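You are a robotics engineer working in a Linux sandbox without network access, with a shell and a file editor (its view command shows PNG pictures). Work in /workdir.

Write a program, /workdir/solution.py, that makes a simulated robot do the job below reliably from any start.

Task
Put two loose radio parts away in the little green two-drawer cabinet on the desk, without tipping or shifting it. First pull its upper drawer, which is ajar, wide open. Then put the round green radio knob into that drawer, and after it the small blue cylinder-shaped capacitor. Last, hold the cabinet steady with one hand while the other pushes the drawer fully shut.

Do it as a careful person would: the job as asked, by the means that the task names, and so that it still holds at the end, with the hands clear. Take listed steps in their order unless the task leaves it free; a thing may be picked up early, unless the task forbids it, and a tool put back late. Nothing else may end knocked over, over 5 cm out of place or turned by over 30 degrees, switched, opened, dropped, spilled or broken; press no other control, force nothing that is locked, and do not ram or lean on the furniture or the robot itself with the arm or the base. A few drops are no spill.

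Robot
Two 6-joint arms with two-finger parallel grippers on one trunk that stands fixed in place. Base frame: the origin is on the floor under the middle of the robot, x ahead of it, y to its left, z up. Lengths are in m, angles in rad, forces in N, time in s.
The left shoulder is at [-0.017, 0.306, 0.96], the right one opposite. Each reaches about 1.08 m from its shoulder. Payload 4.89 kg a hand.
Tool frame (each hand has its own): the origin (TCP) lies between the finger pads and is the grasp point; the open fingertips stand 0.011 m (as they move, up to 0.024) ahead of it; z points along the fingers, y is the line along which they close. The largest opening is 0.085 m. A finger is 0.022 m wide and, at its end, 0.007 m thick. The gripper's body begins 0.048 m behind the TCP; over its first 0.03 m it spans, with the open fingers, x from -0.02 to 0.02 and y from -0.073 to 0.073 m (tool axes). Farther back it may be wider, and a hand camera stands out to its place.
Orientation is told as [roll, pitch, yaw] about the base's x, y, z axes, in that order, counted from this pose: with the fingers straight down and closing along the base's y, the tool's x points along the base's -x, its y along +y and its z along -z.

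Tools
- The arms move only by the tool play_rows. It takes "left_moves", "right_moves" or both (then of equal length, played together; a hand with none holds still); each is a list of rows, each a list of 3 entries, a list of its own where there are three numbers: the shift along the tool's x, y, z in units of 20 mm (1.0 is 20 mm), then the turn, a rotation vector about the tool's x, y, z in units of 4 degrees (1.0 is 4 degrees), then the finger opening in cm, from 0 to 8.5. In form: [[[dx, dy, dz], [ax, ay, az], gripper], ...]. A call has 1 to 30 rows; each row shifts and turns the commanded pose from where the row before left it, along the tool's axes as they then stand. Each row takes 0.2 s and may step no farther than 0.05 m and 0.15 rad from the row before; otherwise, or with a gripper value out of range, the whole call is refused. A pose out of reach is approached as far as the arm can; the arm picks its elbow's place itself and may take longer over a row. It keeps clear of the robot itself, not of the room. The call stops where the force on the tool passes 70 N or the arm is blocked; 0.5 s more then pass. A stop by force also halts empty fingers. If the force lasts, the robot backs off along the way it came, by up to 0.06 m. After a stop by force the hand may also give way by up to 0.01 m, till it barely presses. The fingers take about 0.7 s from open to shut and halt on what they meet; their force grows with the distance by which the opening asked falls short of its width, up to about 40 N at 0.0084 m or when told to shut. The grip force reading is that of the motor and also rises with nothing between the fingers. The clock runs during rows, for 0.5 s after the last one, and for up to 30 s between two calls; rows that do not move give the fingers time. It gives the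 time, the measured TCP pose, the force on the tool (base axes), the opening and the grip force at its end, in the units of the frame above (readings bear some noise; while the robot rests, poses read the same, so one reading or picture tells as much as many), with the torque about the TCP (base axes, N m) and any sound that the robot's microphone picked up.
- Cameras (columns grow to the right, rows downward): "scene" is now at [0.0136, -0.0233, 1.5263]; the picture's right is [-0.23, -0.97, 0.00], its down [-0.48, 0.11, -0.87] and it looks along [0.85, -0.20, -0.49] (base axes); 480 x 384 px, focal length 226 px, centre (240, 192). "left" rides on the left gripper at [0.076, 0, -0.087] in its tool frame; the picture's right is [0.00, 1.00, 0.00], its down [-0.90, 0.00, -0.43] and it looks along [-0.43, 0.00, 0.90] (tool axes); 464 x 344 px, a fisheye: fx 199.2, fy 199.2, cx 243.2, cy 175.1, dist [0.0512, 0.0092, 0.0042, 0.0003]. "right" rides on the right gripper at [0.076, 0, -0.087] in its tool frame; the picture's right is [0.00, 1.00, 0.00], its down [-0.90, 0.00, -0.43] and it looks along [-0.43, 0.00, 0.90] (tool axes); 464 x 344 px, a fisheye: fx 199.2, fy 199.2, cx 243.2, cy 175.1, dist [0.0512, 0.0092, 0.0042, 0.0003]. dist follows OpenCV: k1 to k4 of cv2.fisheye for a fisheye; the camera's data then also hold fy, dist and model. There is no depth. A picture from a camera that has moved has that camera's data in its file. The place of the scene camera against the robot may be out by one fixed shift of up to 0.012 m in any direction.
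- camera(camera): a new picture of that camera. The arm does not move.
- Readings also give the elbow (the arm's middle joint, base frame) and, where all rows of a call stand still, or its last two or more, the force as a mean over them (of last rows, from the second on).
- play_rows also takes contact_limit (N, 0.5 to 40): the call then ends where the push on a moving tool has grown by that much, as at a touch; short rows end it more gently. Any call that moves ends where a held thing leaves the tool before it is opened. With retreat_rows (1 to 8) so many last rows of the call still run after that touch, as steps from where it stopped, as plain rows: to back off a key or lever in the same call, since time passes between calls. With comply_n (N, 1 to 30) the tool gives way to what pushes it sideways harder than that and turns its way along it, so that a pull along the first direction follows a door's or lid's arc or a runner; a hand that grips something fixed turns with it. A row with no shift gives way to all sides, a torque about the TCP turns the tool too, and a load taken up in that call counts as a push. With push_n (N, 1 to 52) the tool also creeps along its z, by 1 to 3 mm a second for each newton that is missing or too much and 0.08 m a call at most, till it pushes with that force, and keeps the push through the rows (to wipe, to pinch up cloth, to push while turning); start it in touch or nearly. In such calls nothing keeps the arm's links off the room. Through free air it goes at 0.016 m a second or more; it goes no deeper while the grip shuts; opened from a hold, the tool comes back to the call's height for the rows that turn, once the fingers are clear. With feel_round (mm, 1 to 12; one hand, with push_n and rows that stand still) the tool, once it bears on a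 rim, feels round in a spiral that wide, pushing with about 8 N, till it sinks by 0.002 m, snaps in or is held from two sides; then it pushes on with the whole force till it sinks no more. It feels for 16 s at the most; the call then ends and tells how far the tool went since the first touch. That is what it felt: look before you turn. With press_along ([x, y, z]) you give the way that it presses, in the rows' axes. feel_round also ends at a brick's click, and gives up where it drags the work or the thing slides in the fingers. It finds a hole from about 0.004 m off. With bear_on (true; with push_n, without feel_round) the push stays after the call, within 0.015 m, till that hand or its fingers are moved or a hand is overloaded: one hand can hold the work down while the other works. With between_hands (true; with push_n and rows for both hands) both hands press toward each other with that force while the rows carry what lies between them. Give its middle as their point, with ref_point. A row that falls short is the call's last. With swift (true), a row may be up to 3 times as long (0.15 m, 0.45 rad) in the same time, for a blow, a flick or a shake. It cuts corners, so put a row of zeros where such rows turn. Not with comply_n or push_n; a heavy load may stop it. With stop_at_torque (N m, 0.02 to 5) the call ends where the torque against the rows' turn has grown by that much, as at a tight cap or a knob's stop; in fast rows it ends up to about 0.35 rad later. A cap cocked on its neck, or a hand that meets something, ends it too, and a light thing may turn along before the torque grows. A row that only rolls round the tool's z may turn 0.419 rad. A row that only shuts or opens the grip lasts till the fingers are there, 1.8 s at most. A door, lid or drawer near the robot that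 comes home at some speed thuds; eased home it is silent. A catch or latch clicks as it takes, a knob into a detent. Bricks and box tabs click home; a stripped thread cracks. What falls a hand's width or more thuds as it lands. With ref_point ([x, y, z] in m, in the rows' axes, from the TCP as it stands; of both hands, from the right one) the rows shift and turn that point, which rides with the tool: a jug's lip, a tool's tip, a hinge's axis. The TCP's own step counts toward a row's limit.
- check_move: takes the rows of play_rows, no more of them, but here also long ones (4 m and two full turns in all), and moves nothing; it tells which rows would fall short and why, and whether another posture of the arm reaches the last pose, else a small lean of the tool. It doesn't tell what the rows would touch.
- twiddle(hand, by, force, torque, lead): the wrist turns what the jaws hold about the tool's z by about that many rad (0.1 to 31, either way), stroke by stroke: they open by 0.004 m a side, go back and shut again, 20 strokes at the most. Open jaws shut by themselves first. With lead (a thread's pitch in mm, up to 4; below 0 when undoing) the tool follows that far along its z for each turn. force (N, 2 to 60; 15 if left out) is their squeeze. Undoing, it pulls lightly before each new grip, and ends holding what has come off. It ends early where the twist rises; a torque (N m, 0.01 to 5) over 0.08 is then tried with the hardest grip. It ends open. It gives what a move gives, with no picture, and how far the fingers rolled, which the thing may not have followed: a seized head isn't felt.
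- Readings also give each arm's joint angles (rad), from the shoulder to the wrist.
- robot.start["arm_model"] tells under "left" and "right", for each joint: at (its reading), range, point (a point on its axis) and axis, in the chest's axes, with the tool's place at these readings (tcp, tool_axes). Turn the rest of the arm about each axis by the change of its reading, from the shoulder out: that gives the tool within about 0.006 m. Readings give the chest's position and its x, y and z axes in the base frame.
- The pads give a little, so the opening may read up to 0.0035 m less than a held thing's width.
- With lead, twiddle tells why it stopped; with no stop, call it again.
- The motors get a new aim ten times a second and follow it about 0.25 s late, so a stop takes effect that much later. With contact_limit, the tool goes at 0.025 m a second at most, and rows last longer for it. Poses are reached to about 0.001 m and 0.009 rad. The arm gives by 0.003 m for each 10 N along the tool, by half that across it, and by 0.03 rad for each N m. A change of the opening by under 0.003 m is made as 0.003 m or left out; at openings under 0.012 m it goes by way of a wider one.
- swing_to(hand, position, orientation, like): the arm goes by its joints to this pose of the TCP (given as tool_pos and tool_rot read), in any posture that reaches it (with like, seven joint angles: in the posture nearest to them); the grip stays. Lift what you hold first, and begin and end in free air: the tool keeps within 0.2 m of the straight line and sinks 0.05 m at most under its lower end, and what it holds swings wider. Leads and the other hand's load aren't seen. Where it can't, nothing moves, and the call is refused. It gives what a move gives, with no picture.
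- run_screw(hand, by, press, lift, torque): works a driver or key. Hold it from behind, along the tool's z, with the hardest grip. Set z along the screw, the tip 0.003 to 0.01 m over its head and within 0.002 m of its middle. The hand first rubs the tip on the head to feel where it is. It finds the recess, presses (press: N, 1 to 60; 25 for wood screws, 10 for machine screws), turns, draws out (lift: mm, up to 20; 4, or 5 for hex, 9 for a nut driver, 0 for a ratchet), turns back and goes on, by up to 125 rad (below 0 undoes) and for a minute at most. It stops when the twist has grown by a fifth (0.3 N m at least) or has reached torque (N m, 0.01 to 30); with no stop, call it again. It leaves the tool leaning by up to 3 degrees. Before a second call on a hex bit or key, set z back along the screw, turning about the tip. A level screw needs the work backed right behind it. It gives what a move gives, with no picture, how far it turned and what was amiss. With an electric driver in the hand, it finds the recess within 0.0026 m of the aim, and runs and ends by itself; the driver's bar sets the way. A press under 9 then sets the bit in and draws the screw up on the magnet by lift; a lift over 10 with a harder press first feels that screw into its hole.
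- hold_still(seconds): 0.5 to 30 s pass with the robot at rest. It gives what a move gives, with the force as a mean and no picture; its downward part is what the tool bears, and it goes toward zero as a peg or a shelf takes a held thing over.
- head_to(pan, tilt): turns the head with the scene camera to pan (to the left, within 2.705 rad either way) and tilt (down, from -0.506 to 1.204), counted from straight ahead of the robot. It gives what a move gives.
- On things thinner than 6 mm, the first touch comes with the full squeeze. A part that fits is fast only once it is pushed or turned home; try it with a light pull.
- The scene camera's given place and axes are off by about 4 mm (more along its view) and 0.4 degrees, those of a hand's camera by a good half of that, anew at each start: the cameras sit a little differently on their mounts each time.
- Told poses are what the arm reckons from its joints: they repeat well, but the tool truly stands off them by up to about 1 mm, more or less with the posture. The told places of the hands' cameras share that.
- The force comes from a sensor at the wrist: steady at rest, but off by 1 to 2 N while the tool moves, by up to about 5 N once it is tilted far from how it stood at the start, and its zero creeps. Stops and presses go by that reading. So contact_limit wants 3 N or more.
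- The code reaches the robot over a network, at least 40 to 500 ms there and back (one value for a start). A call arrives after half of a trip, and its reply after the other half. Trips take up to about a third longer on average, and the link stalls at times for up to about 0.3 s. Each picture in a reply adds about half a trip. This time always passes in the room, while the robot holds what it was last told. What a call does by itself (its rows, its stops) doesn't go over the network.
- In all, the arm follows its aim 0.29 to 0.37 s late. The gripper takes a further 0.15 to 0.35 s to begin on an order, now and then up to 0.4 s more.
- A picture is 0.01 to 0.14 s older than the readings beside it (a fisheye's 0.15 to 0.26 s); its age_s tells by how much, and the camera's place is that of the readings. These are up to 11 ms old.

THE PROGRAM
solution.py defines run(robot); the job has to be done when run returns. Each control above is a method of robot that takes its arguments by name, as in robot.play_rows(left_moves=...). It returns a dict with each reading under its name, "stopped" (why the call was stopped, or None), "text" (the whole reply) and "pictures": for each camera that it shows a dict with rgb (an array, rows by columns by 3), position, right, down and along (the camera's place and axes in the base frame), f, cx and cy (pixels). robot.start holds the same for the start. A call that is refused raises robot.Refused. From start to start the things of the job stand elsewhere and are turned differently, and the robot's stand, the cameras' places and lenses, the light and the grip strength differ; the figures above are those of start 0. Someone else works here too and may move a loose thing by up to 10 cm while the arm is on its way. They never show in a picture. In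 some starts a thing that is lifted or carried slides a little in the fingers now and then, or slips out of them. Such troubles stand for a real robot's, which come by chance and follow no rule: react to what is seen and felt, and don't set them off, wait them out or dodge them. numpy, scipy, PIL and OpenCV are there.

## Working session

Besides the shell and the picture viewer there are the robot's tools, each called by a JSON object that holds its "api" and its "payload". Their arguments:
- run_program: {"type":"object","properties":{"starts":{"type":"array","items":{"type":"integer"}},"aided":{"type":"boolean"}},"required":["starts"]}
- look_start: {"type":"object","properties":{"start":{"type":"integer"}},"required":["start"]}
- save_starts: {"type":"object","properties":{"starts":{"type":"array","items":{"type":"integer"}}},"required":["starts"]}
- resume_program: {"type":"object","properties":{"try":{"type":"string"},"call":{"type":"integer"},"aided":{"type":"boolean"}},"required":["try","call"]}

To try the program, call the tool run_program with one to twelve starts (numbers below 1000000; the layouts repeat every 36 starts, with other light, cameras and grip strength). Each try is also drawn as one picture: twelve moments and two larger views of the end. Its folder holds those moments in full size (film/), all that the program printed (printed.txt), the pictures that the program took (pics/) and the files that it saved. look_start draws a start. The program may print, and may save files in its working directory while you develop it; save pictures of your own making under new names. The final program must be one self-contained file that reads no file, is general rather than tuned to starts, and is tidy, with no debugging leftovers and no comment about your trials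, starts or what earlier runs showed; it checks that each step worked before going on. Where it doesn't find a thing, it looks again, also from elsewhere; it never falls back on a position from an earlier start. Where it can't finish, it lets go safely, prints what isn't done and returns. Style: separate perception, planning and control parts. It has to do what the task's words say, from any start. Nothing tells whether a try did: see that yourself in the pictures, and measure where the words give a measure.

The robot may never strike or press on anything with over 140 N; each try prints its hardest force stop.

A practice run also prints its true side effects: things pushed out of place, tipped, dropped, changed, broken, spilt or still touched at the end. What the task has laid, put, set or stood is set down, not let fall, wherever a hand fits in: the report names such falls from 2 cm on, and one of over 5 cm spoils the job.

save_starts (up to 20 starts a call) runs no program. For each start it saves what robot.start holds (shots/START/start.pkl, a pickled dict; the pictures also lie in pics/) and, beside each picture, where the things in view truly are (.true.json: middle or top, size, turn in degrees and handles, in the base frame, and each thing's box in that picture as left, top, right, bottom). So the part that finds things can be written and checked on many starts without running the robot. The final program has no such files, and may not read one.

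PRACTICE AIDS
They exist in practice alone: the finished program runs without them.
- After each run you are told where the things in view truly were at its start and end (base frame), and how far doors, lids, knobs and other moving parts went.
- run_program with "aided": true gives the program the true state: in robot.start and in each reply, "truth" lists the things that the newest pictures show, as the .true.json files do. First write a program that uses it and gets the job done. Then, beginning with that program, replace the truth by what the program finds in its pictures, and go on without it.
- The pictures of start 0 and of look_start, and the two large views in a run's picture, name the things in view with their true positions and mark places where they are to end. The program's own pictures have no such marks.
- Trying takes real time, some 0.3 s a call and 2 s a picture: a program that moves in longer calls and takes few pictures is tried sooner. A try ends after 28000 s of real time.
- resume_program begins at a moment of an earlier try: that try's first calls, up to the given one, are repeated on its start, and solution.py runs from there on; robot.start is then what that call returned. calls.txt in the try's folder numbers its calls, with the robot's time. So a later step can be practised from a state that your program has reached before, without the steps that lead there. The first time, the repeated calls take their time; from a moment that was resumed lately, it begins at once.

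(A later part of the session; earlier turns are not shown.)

View /workdir/runs/002_start1/pics/000_scene.png

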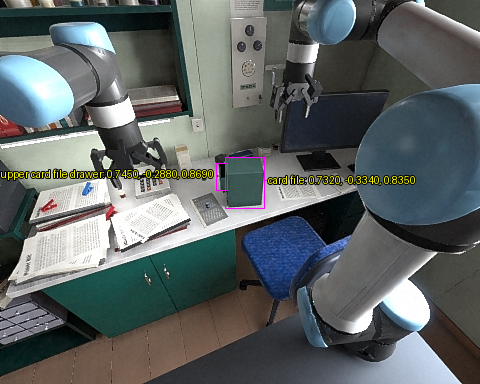

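```bash
cd /workdir; cat > tab.py <<'E'
import json,glob,pickle,numpy as np
for s in range(36):
    T={}
    vis={}
    for c in ['scene','right','left']:
        for t in json.load(open(f'shots/{s}/pics/000_{c}.true.json'))['things']:
            T[t['name']]=t
            if 'box' in t: vis.setdefault(t['name'],[]).append(c[0])
    d=pickle.load(open(f'shots/{s}/start.pkl','rb'))
    print('---',s,d['left_tool_pos'],d['right_tool_pos'],d['head pan, tilt'],d['chest position'], d['pictures']['scene']['f'],d['pictures']['right']['f'])
    for n,t in T.items():
        print('   ',n,{k:v for k,v in t.items() if k not in('name','box','moves')},vis.get(n))
E
python3 tab.py
```

```text
--- 0 [0.3863, 0.0369, 1.2437] [0.4656, -0.4312, 1.1774] [-0.23, 0.511] [-0.0001, 0.0001, 0.9601] 226.2 199.2
    upper card file drawer {'centre': [0.821, -0.374, 0.869], 'handles': [[0.753, -0.406, 0.883]], 'axis': [-0.9, -0.43, 0.0], 'now': 0.025, 'shut_open': [0.0, 0.116]} ['s', 'r', 'l']
    radio knob {'centre': [0.948, -0.19, 0.743], 'size': [0.028, 0.028, 0.017], 'yaw': 55.0, 'tilt': 0, 'foot_top_z': [0.735, 0.752]} ['r']
    card file {'centre': [0.864, -0.354, 0.835], 'size': [0.12, 0.16, 0.2], 'yaw': -65.0, 'tilt': 0, 'foot_top_z': [0.735, 0.935]} ['s', 'r', 'l']
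--- 1 [0.4719, 0.0452, 1.1653] [0.556, -0.4193, 1.2137] [-0.367, 0.735] [0.0, -0.0, 0.96] 219.9 199.2
    upper card file drawer {'centre': [0.745, -0.288, 0.869], 'handles': [[0.766, -0.216, 0.883]], 'axis': [0.28, 0.96, 0.0], 'now': 0.025, 'shut_open': [0.0, 0.116]} ['s', 'r', 'l']
    radio knob {'centre': [0.948, -0.188, 0.743], 'size': [0.028, 0.028, 0.017], 'yaw': -144.0, 'tilt': 0, 'foot_top_z': [0.735, 0.752]} ['l']
    capacitor {'centre': [0.73, -0.15, 0.755], 'size': [0.018, 0.018, 0.028], 'yaw': -90.0, 'tilt': 0, 'foot_top_z': [0.741, 0.77]} ['r', 'l']
    card file {'centre': [0.732, -0.334, 0.835], 'size': [0.12, 0.16, 0.2], 'yaw': 164.0, 'tilt': 0, 'foot_top_z': [0.735, 0.935]} ['s', 'r', 'l']
--- 2 [0.4742, -0.0104, 1.1528] [0.5051, -0.4621, 1.2185] [-0.485, 0.604] [0.0, -0.0, 0.9601] 205.9 199.2
    upper card file drawer {'centre': [0.814, -0.359, 0.869], 'handles': [[0.744, -0.388, 0.883]], 'axis': [-0.92, -0.38, 0.0], 'now': 0.025, 'shut_open': [0.0, 0.116]} ['s', 'r', 'l']
    radio knob {'centre': [0.949, -0.108, 0.743], 'size': [0.028, 0.028, 0.017], 'yaw': 91.0, 'tilt': 0, 'foot_top_z': [0.735, 0.752]} ['l']
    inside of the upper card file drawer {'top': [0.826, -0.354, 0.846], 'size': [0.1, 0.139], 'yaw': -68.0} None
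    capacitor {'centre': [0.73, -0.15, 0.755], 'size': [0.018, 0.018, 0.028], 'yaw': -90.0, 'tilt': 0, 'foot_top_z': [0.741, 0.77]} ['r', 'l']
    card file {'centre': [0.858, -0.341, 0.835], 'size': [0.12, 0.16, 0.2], 'yaw': -68.0, 'tilt': 0, 'foot_top_z': [0.735, 0.935]} ['s', 'r', 'l']
--- 3 [0.3874, -0.018, 1.2092] [0.5086, -0.5492, 1.1519] [-0.499, 0.578] [0.0001, -0.0001, 0.9599] 249.3 199.2
    upper card file drawer {'centre': [0.716, -0.39, 0.869], 'handles': [[0.693, -0.462, 0.883]], 'axis': [-0.31, -0.95, 0.0], 'now': 0.025, 'shut_open': [0.0, 0.116]} ['s', 'r', 'l']
    capacitor {'centre': [0.73, -0.15, 0.755], 'size': [0.018, 0.018, 0.028], 'yaw': -90.0, 'tilt': 0, 'foot_top_z': [0.741, 0.77]} ['s', 'r', 'l']
    card file {'centre': [0.731, -0.345, 0.835], 'size': [0.12, 0.16, 0.2], 'yaw': -18.0, 'tilt': 0, 'foot_top_z': [0.735, 0.935]} ['s', 'r', 'l']
--- 4 [0.384, -0.0552, 1.1938] [0.4149, -0.5484, 1.1824] [-0.599, 0.627] [-0.0001, -0.0, 0.9599] 240.0 199.2
    upper card file drawer {'centre': [0.671, -0.392, 0.869], 'handles': [[0.601, -0.364, 0.883]], 'axis': [-0.93, 0.37, 0.0], 'now': 0.025, 'shut_open': [0.0, 0.116]} ['s', 'r', 'l']
    radio knob {'centre': [0.752, -0.242, 0.743], 'size': [0.028, 0.028, 0.017], 'yaw': 82.0, 'tilt': 0, 'foot_top_z': [0.735, 0.752]} ['s', 'l']
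    inside of the upper card file drawer {'top': [0.683, -0.396, 0.846], 'size': [0.1, 0.139], 'yaw': -112.0} None
    capacitor {'centre': [0.73, -0.15, 0.755], 'size': [0.018, 0.018, 0.028], 'yaw': -90.0, 'tilt': 0, 'foot_top_z': [0.741, 0.77]} ['s', 'r', 'l']
    card file {'centre': [0.715, -0.409, 0.835], 'size': [0.12, 0.16, 0.2], 'yaw': -112.0, 'tilt': 0, 'foot_top_z': [0.735, 0.935]} ['s', 'r', 'l']
--- 5 [0.4677, 0.0782, 1.1876] [0.4536, -0.3295, 1.1891] [-0.374, 0.497] [0.0002, -0.0, 0.96] 205.4 199.2
    upper card file drawer {'centre': [0.893, -0.313, 0.869], 'handles': [[0.934, -0.25, 0.883]], 'axis': [0.54, 0.84, 0.0], 'now': 0.025, 'shut_open': [0.0, 0.116]} ['s', 'r']
    radio knob {'centre': [0.925, -0.193, 0.743], 'size': [0.028, 0.028, 0.017], 'yaw': -7.0, 'tilt': 0, 'foot_top_z': [0.735, 0.752]} ['r']
    capacitor {'centre': [0.73, -0.15, 0.755], 'size': [0.018, 0.018, 0.028], 'yaw': -90.0, 'tilt': 0, 'foot_top_z': [0.741, 0.77]} ['r', 'l']
    card file {'centre': [0.867, -0.353, 0.835], 'size': [0.12, 0.16, 0.2], 'yaw': 147.0, 'tilt': 0, 'foot_top_z': [0.735, 0.935]} ['s', 'r', 'l']
--- 6 [0.4998, 0.2534, 1.2345] [0.4446, -0.1649, 1.2392] [0.126, 0.841] [0.0, 0.0001, 0.9601] 194.8 199.2
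    upper card file drawer {'centre': [0.934, -0.005, 0.869], 'handles': [[0.905, -0.074, 0.883]], 'axis': [-0.39, -0.92, 0.0], 'now': 0.025, 'shut_open': [0.0, 0.116]} ['s', 'r']
    card file {'centre': [0.952, 0.039, 0.835], 'size': [0.12, 0.16, 0.2], 'yaw': -23.0, 'tilt': 0, 'foot_top_z': [0.735, 0.935]} ['s', 'r', 'l']
--- 7 [0.4848, 0.4509, 1.1409] [0.3863, 0.0328, 1.2365] [0.23, 0.642] [0.0001, 0.0001, 0.9599] 231.6 199.2
    upper card file drawer {'centre': [0.762, 0.287, 0.869], 'handles': [[0.699, 0.246, 0.883]], 'axis': [-0.83, -0.55, 0.0], 'now': 0.025, 'shut_open': [0.0, 0.116]} ['s', 'r', 'l']
    radio knob {'centre': [0.829, 0.541, 0.743], 'size': [0.028, 0.028, 0.017], 'yaw': 68.0, 'tilt': 0, 'foot_top_z': [0.735, 0.752]} ['r', 'l']
    capacitor {'centre': [0.622, 0.41, 0.755], 'size': [0.018, 0.018, 0.028], 'yaw': -45.0, 'tilt': 0, 'foot_top_z': [0.741, 0.77]} ['r', 'l']
    card file {'centre': [0.801, 0.313, 0.835], 'size': [0.12, 0.16, 0.2], 'yaw': -57.0, 'tilt': 0, 'foot_top_z': [0.735, 0.935]} ['s', 'r', 'l']
    booklet {'centre': [0.45, 0.601, 0.748], 'size': [0.21, 0.29, 0.008], 'yaw': 51.0, 'tilt': 0, 'foot_top_z': [0.744, 0.752]} ['s', 's', 's', 's', 's', 's', 's', 's', 's', 's', 'r', 'r', 'r', 'r', 'r', 'r', 'r', 'r', 'r', 'r', 'l', 'l', 'l', 'l', 'l', 'l', 'l', 'l', 'l', 'l']
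    water bill {'centre': [0.753, 0.732, 1.182], 'corners': [[0.88, 0.71, 1.182], [0.731, 0.858, 1.182], [0.627, 0.754, 1.182], [0.775, 0.605, 1.182]], 'top_z': 1.183, 'own_corners': [[0.775, 0.605, 1.182], [0.88, 0.71, 1.182], [0.731, 0.858, 1.182], [0.627, 0.754, 1.182]], 'lies_open': 1.0} ['s', 'r', 'l']
    radio notes {'centre': [0.447, 0.599, 0.76], 'corners': [[0.56, 0.659, 0.76], [0.352, 0.685, 0.76], [0.334, 0.538, 0.76], [0.542, 0.512, 0.759]], 'top_z': 0.761, 'own_corners': [[0.542, 0.512, 0.759], [0.56, 0.659, 0.76], [0.352, 0.685, 0.76], [0.334, 0.538, 0.76]], 'lies_open': 1.0} ['s', 'r', 'l']
--- 8 [0.3867, 0.03, 1.1993] [0.4444, -0.4326, 1.2495] [-0.436, 0.494] [0.0001, -0.0001, 0.9602] 196.4 199.2
    upper card file drawer {'centre': [0.762, -0.339, 0.869], 'handles': [[0.767, -0.263, 0.883]], 'axis': [0.06, 1.0, 0.0], 'now': 0.025, 'shut_open': [0.0, 0.116]} ['s', 'r', 'l']
    capacitor {'centre': [0.73, -0.15, 0.755], 'size': [0.018, 0.018, 0.028], 'yaw': -90.0, 'tilt': 0, 'foot_top_z': [0.741, 0.77]} ['r', 'l']
    card file {'centre': [0.759, -0.386, 0.835], 'size': [0.12, 0.16, 0.2], 'yaw': 176.0, 'tilt': 0, 'foot_top_z': [0.735, 0.935]} ['s', 'r', 'l']
--- 9 [0.3831, 0.0658, 1.2215] [0.4766, -0.2955, 1.2035] [0.072, 0.717] [-0.0001, -0.0001, 0.96] 186.0 199.2
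    upper card file drawer {'centre': [0.9, -0.234, 0.869], 'handles': [[0.892, -0.159, 0.883]], 'axis': [-0.11, 0.99, 0.0], 'now': 0.025, 'shut_open': [0.0, 0.116]} ['s', 'r', 'l']
    capacitor {'centre': [0.73, -0.15, 0.755], 'size': [0.018, 0.018, 0.028], 'yaw': -90.0, 'tilt': 0, 'foot_top_z': [0.741, 0.77]} ['r', 'l']
    card file {'centre': [0.905, -0.281, 0.835], 'size': [0.12, 0.16, 0.2], 'yaw': -174.0, 'tilt': 0, 'foot_top_z': [0.735, 0.935]} ['s', 'r', 'l']
--- 10 [0.3805, 0.0723, 1.2214] [0.4373, -0.3511, 1.169] [-0.435, 0.682] [0.0001, 0.0, 0.96] 238.4 199.2
    upper card file drawer {'centre': [0.785, -0.335, 0.869], 'handles': [[0.836, -0.28, 0.883]], 'axis': [0.68, 0.74, 0.0], 'now': 0.025, 'shut_open': [0.0, 0.116]} ['s', 'r']
    radio knob {'centre': [0.906, -0.103, 0.743], 'size': [0.028, 0.028, 0.017], 'yaw': -70.0, 'tilt': 0, 'foot_top_z': [0.735, 0.752]} ['r', 'l']
    capacitor {'centre': [0.73, -0.15, 0.755], 'size': [0.018, 0.018, 0.028], 'yaw': -90.0, 'tilt': 0, 'foot_top_z': [0.741, 0.77]} ['r', 'l']
    card file {'centre': [0.753, -0.37, 0.835], 'size': [0.12, 0.16, 0.2], 'yaw': 137.0, 'tilt': 0, 'foot_top_z': [0.735, 0.935]} ['s', 'r', 'l']
--- 11 [0.3882, -0.0058, 1.2226] [0.4627, -0.4818, 1.2123] [-0.213, 0.829] [0.0001, -0.0002, 0.9599] 192.4 199.2
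    upper card file drawer {'centre': [0.659, -0.387, 0.869], 'handles': [[0.602, -0.437, 0.883]], 'axis': [-0.75, -0.67, 0.0], 'now': 0.025, 'shut_open': [0.0, 0.116]} ['s', 'r', 'l']
    inside of the upper card file drawer {'top': [0.668, -0.378, 0.846], 'size': [0.1, 0.139], 'yaw': -48.0} None
    capacitor {'centre': [0.73, -0.15, 0.755], 'size': [0.018, 0.018, 0.028], 'yaw': -90.0, 'tilt': 0, 'foot_top_z': [0.741, 0.77]} ['r']
    card file {'centre': [0.694, -0.355, 0.835], 'size': [0.12, 0.16, 0.2], 'yaw': -48.0, 'tilt': 0, 'foot_top_z': [0.735, 0.935]} ['s', 'r', 'l']
--- 12 [0.3878, -0.0133, 1.2002] [0.5283, -0.5191, 1.1622] [-0.555, 0.529] [-0.0001, 0.0, 0.96] 229.8 199.2
    upper card file drawer {'centre': [0.803, -0.418, 0.869], 'handles': [[0.728, -0.409, 0.883]], 'axis': [-0.99, 0.13, 0.0], 'now': 0.025, 'shut_open': [0.0, 0.116]} ['s', 'r', 'l']
    inside of the upper card file drawer {'top': [0.816, -0.42, 0.846], 'size': [0.1, 0.139], 'yaw': -97.0} None
    capacitor {'centre': [0.73, -0.15, 0.755], 'size': [0.018, 0.018, 0.028], 'yaw': -90.0, 'tilt': 0, 'foot_top_z': [0.741, 0.77]} ['s', 'r', 'l']
    card file {'centre': [0.85, -0.424, 0.835], 'size': [0.12, 0.16, 0.2], 'yaw': -97.0, 'tilt': 0, 'foot_top_z': [0.735, 0.935]} ['s', 'r']
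--- 13 [0.3864, 0.036, 1.2283] [0.4511, -0.3332, 1.1858] [-0.396, 0.744] [-0.0001, 0.0001, 0.96] 191.6 199.2
    upper card file drawer {'centre': [0.767, -0.308, 0.869], 'handles': [[0.704, -0.266, 0.883]], 'axis': [-0.83, 0.55, 0.0], 'now': 0.025, 'shut_open': [0.0, 0.116]} ['s', 'r', 'l']
    inside of the upper card file drawer {'top': [0.777, -0.315, 0.846], 'size': [0.1, 0.139], 'yaw': -124.0} None
    capacitor {'centre': [0.73, -0.15, 0.755], 'size': [0.018, 0.018, 0.028], 'yaw': -90.0, 'tilt': 0, 'foot_top_z': [0.741, 0.77]} ['r', 'l']
    card file {'centre': [0.806, -0.334, 0.835], 'size': [0.12, 0.16, 0.2], 'yaw': -124.0, 'tilt': 0, 'foot_top_z': [0.735, 0.935]} ['s', 'r', 'l']
--- 14 [0.3869, -0.0311, 1.2225] [0.3225, -0.4592, 1.1948] [-0.325, 0.614] [-0.0, 0.0002, 0.96] 246.2 199.2
    upper card file drawer {'centre': [0.734, -0.4, 0.869], 'handles': [[0.666, -0.432, 0.883]], 'axis': [-0.91, -0.42, 0.0], 'now': 0.025, 'shut_open': [0.0, 0.116]} ['s', 'r', 'l']
    capacitor {'centre': [0.73, -0.15, 0.755], 'size': [0.018, 0.018, 0.028], 'yaw': -90.0, 'tilt': 0, 'foot_top_z': [0.741, 0.77]} ['s']
    card file {'centre': [0.777, -0.38, 0.835], 'size': [0.12, 0.16, 0.2], 'yaw': -65.0, 'tilt': 0, 'foot_top_z': [0.735, 0.935]} ['s', 'r', 'l']
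--- 15 [0.471, 0.0552, 1.1663] [0.5359, -0.491, 1.1676] [-0.344, 0.695] [-0.0001, -0.0, 0.9601] 215.0 199.2
    upper card file drawer {'centre': [0.793, -0.374, 0.869], 'handles': [[0.858, -0.336, 0.883]], 'axis': [0.86, 0.5, 0.0], 'now': 0.025, 'shut_open': [0.0, 0.116]} ['s', 'r', 'l']
    radio knob {'centre': [0.887, -0.347, 0.743], 'size': [0.028, 0.028, 0.017], 'yaw': -8.0, 'tilt': 0, 'foot_top_z': [0.735, 0.752]} ['l']
    capacitor {'centre': [0.73, -0.15, 0.755], 'size': [0.018, 0.018, 0.028], 'yaw': -90.0, 'tilt': 0, 'foot_top_z': [0.741, 0.77]} ['r', 'l']
    card file {'centre': [0.752, -0.398, 0.835], 'size': [0.12, 0.16, 0.2], 'yaw': 120.0, 'tilt': 0, 'foot_top_z': [0.735, 0.935]} ['s', 'r', 'l']
--- 16 [0.384, -0.0556, 1.1807] [0.3949, -0.4685, 1.1569] [-0.48, 0.6] [0.0002, 0.0001, 0.9602] 200.1 199.2
    upper card file drawer {'centre': [0.687, -0.419, 0.869], 'handles': [[0.731, -0.48, 0.883]], 'axis': [0.59, -0.81, 0.0], 'now': 0.025, 'shut_open': [0.0, 0.116]} ['s', 'r', 'l']
    radio knob {'centre': [0.867, -0.245, 0.743], 'size': [0.028, 0.028, 0.017], 'yaw': 179.0, 'tilt': 0, 'foot_top_z': [0.735, 0.752]} ['l']
    capacitor {'centre': [0.73, -0.15, 0.755], 'size': [0.018, 0.018, 0.028], 'yaw': -90.0, 'tilt': 0, 'foot_top_z': [0.741, 0.77]} ['l']
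    card file {'centre': [0.659, -0.381, 0.835], 'size': [0.12, 0.16, 0.2], 'yaw': 36.0, 'tilt': 0, 'foot_top_z': [0.735, 0.935]} ['s', 'r', 'l']
--- 17 [0.3882, -0.0021, 1.2261] [0.4672, -0.5335, 1.1415] [-0.335, 0.637] [0.0001, 0.0001, 0.9601] 234.6 199.2
    upper card file drawer {'centre': [0.728, -0.458, 0.869], 'handles': [[0.659, -0.487, 0.883]], 'axis': [-0.92, -0.38, 0.0], 'now': 0.025, 'shut_open': [0.0, 0.116]} ['s', 'r', 'l']
    capacitor {'centre': [0.73, -0.2, 0.755], 'size': [0.018, 0.018, 0.028], 'yaw': -90.0, 'tilt': 0, 'foot_top_z': [0.741, 0.77]} ['r', 'l']
    card file {'centre': [0.772, -0.44, 0.835], 'size': [0.12, 0.16, 0.2], 'yaw': -67.0, 'tilt': 0, 'foot_top_z': [0.735, 0.935]} ['s', 'r', 'l']
--- 18 [0.387, 0.0253, 1.1901] [0.4438, -0.3426, 1.1416] [-0.454, 0.696] [-0.0001, 0.0001, 0.96] 188.7 199.2
    upper card file drawer {'centre': [0.917, -0.397, 0.869], 'handles': [[0.941, -0.326, 0.883]], 'axis': [0.32, 0.95, 0.0], 'now': 0.025, 'shut_open': [0.0, 0.116]} ['s', 'r']
    radio knob {'centre': [0.95, -0.109, 0.743], 'size': [0.028, 0.028, 0.017], 'yaw': 138.0, 'tilt': 0, 'foot_top_z': [0.735, 0.752]} ['r', 'l']
    capacitor {'centre': [0.73, -0.2, 0.755], 'size': [0.018, 0.018, 0.028], 'yaw': -90.0, 'tilt': 0, 'foot_top_z': [0.741, 0.77]} ['r']
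    card file {'centre': [0.902, -0.442, 0.835], 'size': [0.12, 0.16, 0.2], 'yaw': 161.0, 'tilt': 0, 'foot_top_z': [0.735, 0.935]} ['s', 'r', 'l']
--- 19 [0.3844, -0.0564, 1.2349] [0.444, -0.5085, 1.2201] [-0.253, 0.838] [-0.0001, -0.0001, 0.9601] 205.2 199.2
    upper card file drawer {'centre': [0.718, -0.49, 0.869], 'handles': [[0.715, -0.566, 0.883]], 'axis': [-0.04, -1.0, 0.0], 'now': 0.025, 'shut_open': [0.0, 0.116]} ['s', 'r', 'l']
    radio knob {'centre': [0.704, -0.305, 0.743], 'size': [0.028, 0.028, 0.017], 'yaw': -27.0, 'tilt': 0, 'foot_top_z': [0.735, 0.752]} ['r']
    capacitor {'centre': [0.73, -0.2, 0.755], 'size': [0.018, 0.018, 0.028], 'yaw': -90.0, 'tilt': 0, 'foot_top_z': [0.741, 0.77]} ['r']
    card file {'centre': [0.72, -0.443, 0.835], 'size': [0.12, 0.16, 0.2], 'yaw': -3.0, 'tilt': 0, 'foot_top_z': [0.735, 0.935]} ['s', 'r', 'l']
--- 20 [0.3862, 0.0392, 1.1819] [0.4779, -0.3519, 1.2192] [-0.384, 0.714] [0.0001, 0.0, 0.96] 207.0 199.2
    upper card file drawer {'centre': [0.67, -0.312, 0.869], 'handles': [[0.64, -0.242, 0.883]], 'axis': [-0.4, 0.92, 0.0], 'now': 0.025, 'shut_open': [0.0, 0.116]} ['s', 'r', 'l']
    radio knob {'centre': [0.846, -0.2, 0.743], 'size': [0.028, 0.028, 0.017], 'yaw': -140.0, 'tilt': 0, 'foot_top_z': [0.735, 0.752]} ['r', 'l']
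    inside of the upper card file drawer {'top': [0.675, -0.323, 0.846], 'size': [0.1, 0.139], 'yaw': -157.0} None
    capacitor {'centre': [0.73, -0.15, 0.755], 'size': [0.018, 0.018, 0.028], 'yaw': -90.0, 'tilt': 0, 'foot_top_z': [0.741, 0.77]} ['r', 'l']
    card file {'centre': [0.689, -0.355, 0.835], 'size': [0.12, 0.16, 0.2], 'yaw': -157.0, 'tilt': 0, 'foot_top_z': [0.735, 0.935]} ['s', 'r', 'l']
--- 21 [0.4718, 0.0465, 1.1498] [0.4889, -0.3928, 1.2428] [-0.607, 0.59] [0.0002, 0.0, 0.9599] 204.5 199.2
    upper card file drawer {'centre': [0.775, -0.29, 0.869], 'handles': [[0.784, -0.215, 0.883]], 'axis': [0.12, 0.99, 0.0], 'now': 0.025, 'shut_open': [0.0, 0.116]} ['s', 'r', 'l']
    capacitor {'centre': [0.73, -0.15, 0.755], 'size': [0.018, 0.018, 0.028], 'yaw': -90.0, 'tilt': 0, 'foot_top_z': [0.741, 0.77]} ['r', 'l']
    card file {'centre': [0.769, -0.337, 0.835], 'size': [0.12, 0.16, 0.2], 'yaw': 173.0, 'tilt': 0, 'foot_top_z': [0.735, 0.935]} ['s', 'r', 'l']
--- 22 [0.3872, -0.0233, 1.2326] [0.4846, -0.4767, 1.1736] [-0.38, 0.698] [0.0001, -0.0, 0.96] 211.5 199.2
    upper card file drawer {'centre': [0.745, -0.393, 0.869], 'handles': [[0.673, -0.416, 0.883]], 'axis': [-0.95, -0.3, 0.0], 'now': 0.025, 'shut_open': [0.0, 0.116]} ['s', 'r', 'l']
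    inside of the upper card file drawer {'top': [0.757, -0.389, 0.846], 'size': [0.1, 0.139], 'yaw': -72.0} None
    capacitor {'centre': [0.73, -0.15, 0.755], 'size': [0.018, 0.018, 0.028], 'yaw': -90.0, 'tilt': 0, 'foot_top_z': [0.741, 0.77]} ['r', 'l']
    card file {'centre': [0.79, -0.379, 0.835], 'size': [0.12, 0.16, 0.2], 'yaw': -72.0, 'tilt': 0, 'foot_top_z': [0.735, 0.935]} ['s', 'r', 'l']
--- 23 [0.4713, 0.3039, 1.2116] [0.4708, -0.0555, 1.175] [0.356, 0.674] [0.0001, -0.0001, 0.96] 223.5 199.2
    upper card file drawer {'centre': [0.847, 0.171, 0.869], 'handles': [[0.796, 0.115, 0.883]], 'axis': [-0.67, -0.74, 0.0], 'now': 0.025, 'shut_open': [0.0, 0.116]} ['s', 'r', 'l']
    radio knob {'centre': [0.901, 0.427, 0.743], 'size': [0.028, 0.028, 0.017], 'yaw': -68.0, 'tilt': 0, 'foot_top_z': [0.735, 0.752]} ['r', 'l']
    capacitor {'centre': [0.693, 0.339, 0.755], 'size': [0.018, 0.018, 0.028], 'yaw': -45.0, 'tilt': 0, 'foot_top_z': [0.741, 0.77]} ['r', 'l']
    card file {'centre': [0.878, 0.206, 0.835], 'size': [0.12, 0.16, 0.2], 'yaw': -42.0, 'tilt': 0, 'foot_top_z': [0.735, 0.935]} ['s', 'r', 'l']
--- 24 [0.473, -0.0342, 1.1684] [0.3478, -0.4399, 1.1677] [-0.482, 0.866] [0.0001, 0.0001, 0.96] 183.3 199.2
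    upper card file drawer {'centre': [0.754, -0.402, 0.869], 'handles': [[0.815, -0.446, 0.883]], 'axis': [0.82, -0.58, 0.0], 'now': 0.025, 'shut_open': [0.0, 0.116]} ['s', 'r', 'l']
    radio knob {'centre': [0.941, -0.101, 0.743], 'size': [0.028, 0.028, 0.017], 'yaw': 95.0, 'tilt': 0, 'foot_top_z': [0.735, 0.752]} ['l']
    capacitor {'centre': [0.73, -0.15, 0.755], 'size': [0.018, 0.018, 0.028], 'yaw': -90.0, 'tilt': 0, 'foot_top_z': [0.741, 0.77]} ['l']
    card file {'centre': [0.715, -0.375, 0.835], 'size': [0.12, 0.16, 0.2], 'yaw': 55.0, 'tilt': 0, 'foot_top_z': [0.735, 0.935]} ['s', 'r', 'l']
--- 25 [0.4721, -0.045, 1.1495] [0.4214, -0.4834, 1.2038] [-0.546, 0.826] [-0.0001, 0.0001, 0.96] 219.1 199.2
    upper card file drawer {'centre': [0.675, -0.438, 0.869], 'handles': [[0.643, -0.506, 0.883]], 'axis': [-0.43, -0.9, 0.0], 'now': 0.025, 'shut_open': [0.0, 0.116]} ['s', 'r', 'l']
    radio knob {'centre': [0.861, -0.21, 0.743], 'size': [0.028, 0.028, 0.017], 'yaw': -158.0, 'tilt': 0, 'foot_top_z': [0.735, 0.752]} ['l']
    capacitor {'centre': [0.73, -0.15, 0.755], 'size': [0.018, 0.018, 0.028], 'yaw': -90.0, 'tilt': 0, 'foot_top_z': [0.741, 0.77]} ['r', 'l']
    card file {'centre': [0.696, -0.395, 0.835], 'size': [0.12, 0.16, 0.2], 'yaw': -26.0, 'tilt': 0, 'foot_top_z': [0.735, 0.935]} ['s', 'r', 'l']
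--- 26 [0.4632, 0.1025, 1.1972] [0.4488, -0.3369, 1.2266] [-0.136, 0.827] [-0.0001, 0.0001, 0.9601] 229.8 199.2
    upper card file drawer {'centre': [0.721, -0.289, 0.869], 'handles': [[0.724, -0.213, 0.883]], 'axis': [0.04, 1.0, 0.0], 'now': 0.025, 'shut_open': [0.0, 0.116]} ['s', 'r', 'l']
    capacitor {'centre': [0.78, -0.15, 0.755], 'size': [0.018, 0.018, 0.028], 'yaw': -90.0, 'tilt': 0, 'foot_top_z': [0.741, 0.77]} ['r']
    card file {'centre': [0.719, -0.336, 0.835], 'size': [0.12, 0.16, 0.2], 'yaw': 178.0, 'tilt': 0, 'foot_top_z': [0.735, 0.935]} ['s', 'r', 'l']
--- 27 [0.4727, -0.0438, 1.1596] [0.44, -0.5028, 1.1855] [-0.55, 0.679] [-0.0001, 0.0001, 0.9598] 195.0 199.2
    upper card file drawer {'centre': [0.704, -0.42, 0.869], 'handles': [[0.633, -0.446, 0.883]], 'axis': [-0.94, -0.35, 0.0], 'now': 0.025, 'shut_open': [0.0, 0.116]} ['s', 'r', 'l']
    radio knob {'centre': [1.031, -0.211, 0.743], 'size': [0.028, 0.028, 0.017], 'yaw': 5.0, 'tilt': 0, 'foot_top_z': [0.735, 0.752]} ['l']
    inside of the upper card file drawer {'top': [0.716, -0.415, 0.846], 'size': [0.1, 0.139], 'yaw': -69.0} None
    capacitor {'centre': [0.73, -0.15, 0.755], 'size': [0.018, 0.018, 0.028], 'yaw': -90.0, 'tilt': 0, 'foot_top_z': [0.741, 0.77]} ['r', 'l']
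    card file {'centre': [0.748, -0.403, 0.835], 'size': [0.12, 0.16, 0.2], 'yaw': -69.0, 'tilt': 0, 'foot_top_z': [0.735, 0.935]} ['s', 'r', 'l']
--- 28 [0.3878, 0.013, 1.1814] [0.4366, -0.4699, 1.209] [-0.374, 0.843] [-0.0002, -0.0001, 0.9599] 196.5 199.2
    upper card file drawer {'centre': [0.749, -0.349, 0.869], 'handles': [[0.824, -0.34, 0.883]], 'axis': [0.99, 0.12, 0.0], 'now': 0.025, 'shut_open': [0.0, 0.116]} ['s', 'r']
    radio knob {'centre': [1.011, -0.283, 0.743], 'size': [0.028, 0.028, 0.017], 'yaw': -111.0, 'tilt': 0, 'foot_top_z': [0.735, 0.752]} ['l']
    capacitor {'centre': [0.73, -0.2, 0.755], 'size': [0.018, 0.018, 0.028], 'yaw': -90.0, 'tilt': 0, 'foot_top_z': [0.741, 0.77]} ['l']
    card file {'centre': [0.702, -0.354, 0.835], 'size': [0.12, 0.16, 0.2], 'yaw': 97.0, 'tilt': 0, 'foot_top_z': [0.735, 0.935]} ['s', 'r', 'l']
--- 29 [0.4729, 0.0349, 1.1439] [0.4374, -0.3506, 1.1763] [-0.506, 0.82] [-0.0, -0.0, 0.9598] 184.7 199.2
    upper card file drawer {'centre': [0.851, -0.344, 0.869], 'handles': [[0.884, -0.276, 0.883]], 'axis': [0.43, 0.9, 0.0], 'now': 0.025, 'shut_open': [0.0, 0.116]} ['s', 'r']
    radio knob {'centre': [0.934, -0.231, 0.743], 'size': [0.028, 0.028, 0.017], 'yaw': 80.0, 'tilt': 0, 'foot_top_z': [0.735, 0.752]} ['r']
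    capacitor {'centre': [0.73, -0.2, 0.755], 'size': [0.018, 0.018, 0.028], 'yaw': -90.0, 'tilt': 0, 'foot_top_z': [0.741, 0.77]} ['r']
    card file {'centre': [0.831, -0.387, 0.835], 'size': [0.12, 0.16, 0.2], 'yaw': 155.0, 'tilt': 0, 'foot_top_z': [0.735, 0.935]} ['s', 'r', 'l']
--- 30 [0.3843, -0.0527, 1.1829] [0.3502, -0.4886, 1.2001] [-0.199, 0.572] [-0.0001, 0.0001, 0.96] 205.9 199.2
    upper card file drawer {'centre': [0.758, -0.429, 0.869], 'handles': [[0.718, -0.493, 0.883]], 'axis': [-0.53, -0.85, 0.0], 'now': 0.025, 'shut_open': [0.0, 0.116]} ['s', 'r', 'l']
    radio knob {'centre': [0.908, -0.267, 0.743], 'size': [0.028, 0.028, 0.017], 'yaw': 137.0, 'tilt': 0, 'foot_top_z': [0.735, 0.752]} ['l']
    capacitor {'centre': [0.73, -0.15, 0.755], 'size': [0.018, 0.018, 0.028], 'yaw': -90.0, 'tilt': 0, 'foot_top_z': [0.741, 0.77]} ['l']
    card file {'centre': [0.783, -0.389, 0.835], 'size': [0.12, 0.16, 0.2], 'yaw': -32.0, 'tilt': 0, 'foot_top_z': [0.735, 0.935]} ['s', 'r', 'l']
--- 31 [0.4743, -0.0021, 1.1509] [0.4766, -0.4653, 1.2427] [-0.223, 0.635] [0.0001, 0.0001, 0.9601] 206.0 199.2
    upper card file drawer {'centre': [0.846, -0.369, 0.869], 'handles': [[0.922, -0.366, 0.883]], 'axis': [1.0, 0.04, 0.0], 'now': 0.025, 'shut_open': [0.0, 0.116]} ['s', 'r']
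    radio knob {'centre': [1.04, -0.214, 0.743], 'size': [0.028, 0.028, 0.017], 'yaw': -22.0, 'tilt': 0, 'foot_top_z': [0.735, 0.752]} ['l']
    capacitor {'centre': [0.73, -0.15, 0.755], 'size': [0.018, 0.018, 0.028], 'yaw': -90.0, 'tilt': 0, 'foot_top_z': [0.741, 0.77]} ['r', 'l']
    card file {'centre': [0.799, -0.371, 0.835], 'size': [0.12, 0.16, 0.2], 'yaw': 93.0, 'tilt': 0, 'foot_top_z': [0.735, 0.935]} ['s', 'r', 'l']
--- 32 [0.3876, -0.0209, 1.2209] [0.5412, -0.5525, 1.1867] [-0.436, 0.728] [0.0001, -0.0001, 0.9599] 231.9 199.2
    upper card file drawer {'centre': [0.761, -0.42, 0.869], 'handles': [[0.685, -0.416, 0.883]], 'axis': [-1.0, 0.06, 0.0], 'now': 0.025, 'shut_open': [0.0, 0.116]} ['s', 'r', 'l']
    radio knob {'centre': [0.915, -0.047, 0.743], 'size': [0.028, 0.028, 0.017], 'yaw': 77.0, 'tilt': 0, 'foot_top_z': [0.735, 0.752]} ['r', 'l']
    inside of the upper card file drawer {'top': [0.773, -0.421, 0.846], 'size': [0.1, 0.139], 'yaw': -93.0} None
    capacitor {'centre': [0.73, -0.15, 0.755], 'size': [0.018, 0.018, 0.028], 'yaw': -90.0, 'tilt': 0, 'foot_top_z': [0.741, 0.77]} ['r', 'l']
    card file {'centre': [0.808, -0.423, 0.835], 'size': [0.12, 0.16, 0.2], 'yaw': -93.0, 'tilt': 0, 'foot_top_z': [0.735, 0.935]} ['s', 'r', 'l']
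--- 33 [0.4735, 0.0201, 1.1694] [0.4175, -0.4348, 1.1856] [-0.452, 0.763] [0.0001, 0.0, 0.96] 240.4 199.2
    upper card file drawer {'centre': [0.876, -0.357, 0.869], 'handles': [[0.936, -0.311, 0.883]], 'axis': [0.79, 0.61, 0.0], 'now': 0.025, 'shut_open': [0.0, 0.116]} ['s', 'r']
    capacitor {'centre': [0.78, -0.15, 0.755], 'size': [0.018, 0.018, 0.028], 'yaw': -90.0, 'tilt': 0, 'foot_top_z': [0.741, 0.77]} ['l']
    card file {'centre': [0.839, -0.386, 0.835], 'size': [0.12, 0.16, 0.2], 'yaw': 128.0, 'tilt': 0, 'foot_top_z': [0.735, 0.935]} ['s', 'r', 'l']
--- 34 [0.3858, -0.0418, 1.1904] [0.4623, -0.4616, 1.2081] [-0.195, 0.892] [-0.0001, -0.0, 0.9601] 184.1 199.2
    upper card file drawer {'centre': [0.771, -0.436, 0.869], 'handles': [[0.737, -0.504, 0.883]], 'axis': [-0.45, -0.89, 0.0], 'now': 0.025, 'shut_open': [0.0, 0.116]} ['s', 'r', 'l']
    radio knob {'centre': [0.85, -0.146, 0.743], 'size': [0.028, 0.028, 0.017], 'yaw': 78.0, 'tilt': 0, 'foot_top_z': [0.735, 0.752]} ['l']
    capacitor {'centre': [0.73, -0.2, 0.755], 'size': [0.018, 0.018, 0.028], 'yaw': -90.0, 'tilt': 0, 'foot_top_z': [0.741, 0.77]} ['r', 'l']
    card file {'centre': [0.792, -0.394, 0.835], 'size': [0.12, 0.16, 0.2], 'yaw': -27.0, 'tilt': 0, 'foot_top_z': [0.735, 0.935]} ['s', 'r', 'l']
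--- 35 [0.3884, 0.0058, 1.246] [0.4277, -0.3623, 1.1944] [-0.421, 0.731] [-0.0, -0.0, 0.96] 220.8 199.2
    upper card file drawer {'centre': [0.715, -0.368, 0.869], 'handles': [[0.779, -0.327, 0.883]], 'axis': [0.84, 0.54, 0.0], 'now': 0.025, 'shut_open': [0.0, 0.116]} ['s', 'r']
    radio knob {'centre': [0.689, -0.262, 0.743], 'size': [0.028, 0.028, 0.017], 'yaw': -126.0, 'tilt': 0, 'foot_top_z': [0.735, 0.752]} ['r', 'l']
    capacitor {'centre': [0.73, -0.15, 0.755], 'size': [0.018, 0.018, 0.028], 'yaw': -90.0, 'tilt': 0, 'foot_top_z': [0.741, 0.77]} ['r']
    card file {'centre': [0.675, -0.393, 0.835], 'size': [0.12, 0.16, 0.2], 'yaw': 122.0, 'tilt': 0, 'foot_top_z': [0.735, 0.935]} ['s', 'r', 'l']
```

```bash
cd /workdir; mkdir -p v; cat > mont.py <<'E'
import sys,pickle,numpy as np,cv2
def mont(ims,cols,path,labels=None):
    h=max(i.shape[0] for i in ims);w=max(i.shape[1] for i in ims)
    rows=(len(ims)+cols-1)//cols
    M=np.zeros((rows*h,cols*w,3),np.uint8)
    for k,i in enumerate(ims):
        if i.ndim==2: i=np.dstack([i]*3)
        i=np.ascontiguousarray(i).copy()
        if labels: cv2.putText(i,str(labels[k]),(4,16),0,0.55,(255,255,0),2)
        M[k//cols*h:k//cols*h+i.shape[0],k%cols*w:k%cols*w+i.shape[1]]=i
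    cv2.imwrite(path,M[:,:,::-1])
if __name__=='__main__':
    cam=sys.argv[1]; S=[int(a) for a in sys.argv[3:]]
    mont([pickle.load(open(f'shots/{s}/start.pkl','rb'))['pictures'][cam]['rgb'] for s in S],3,sys.argv[2],S)
E
python3 mont.py scene v/a.png 0 3 4 6 7 23 28 31 16;python3 mont.py left v/b.png 0 3 4 6 7 23 28 31 16
```

```text
(no output)
```

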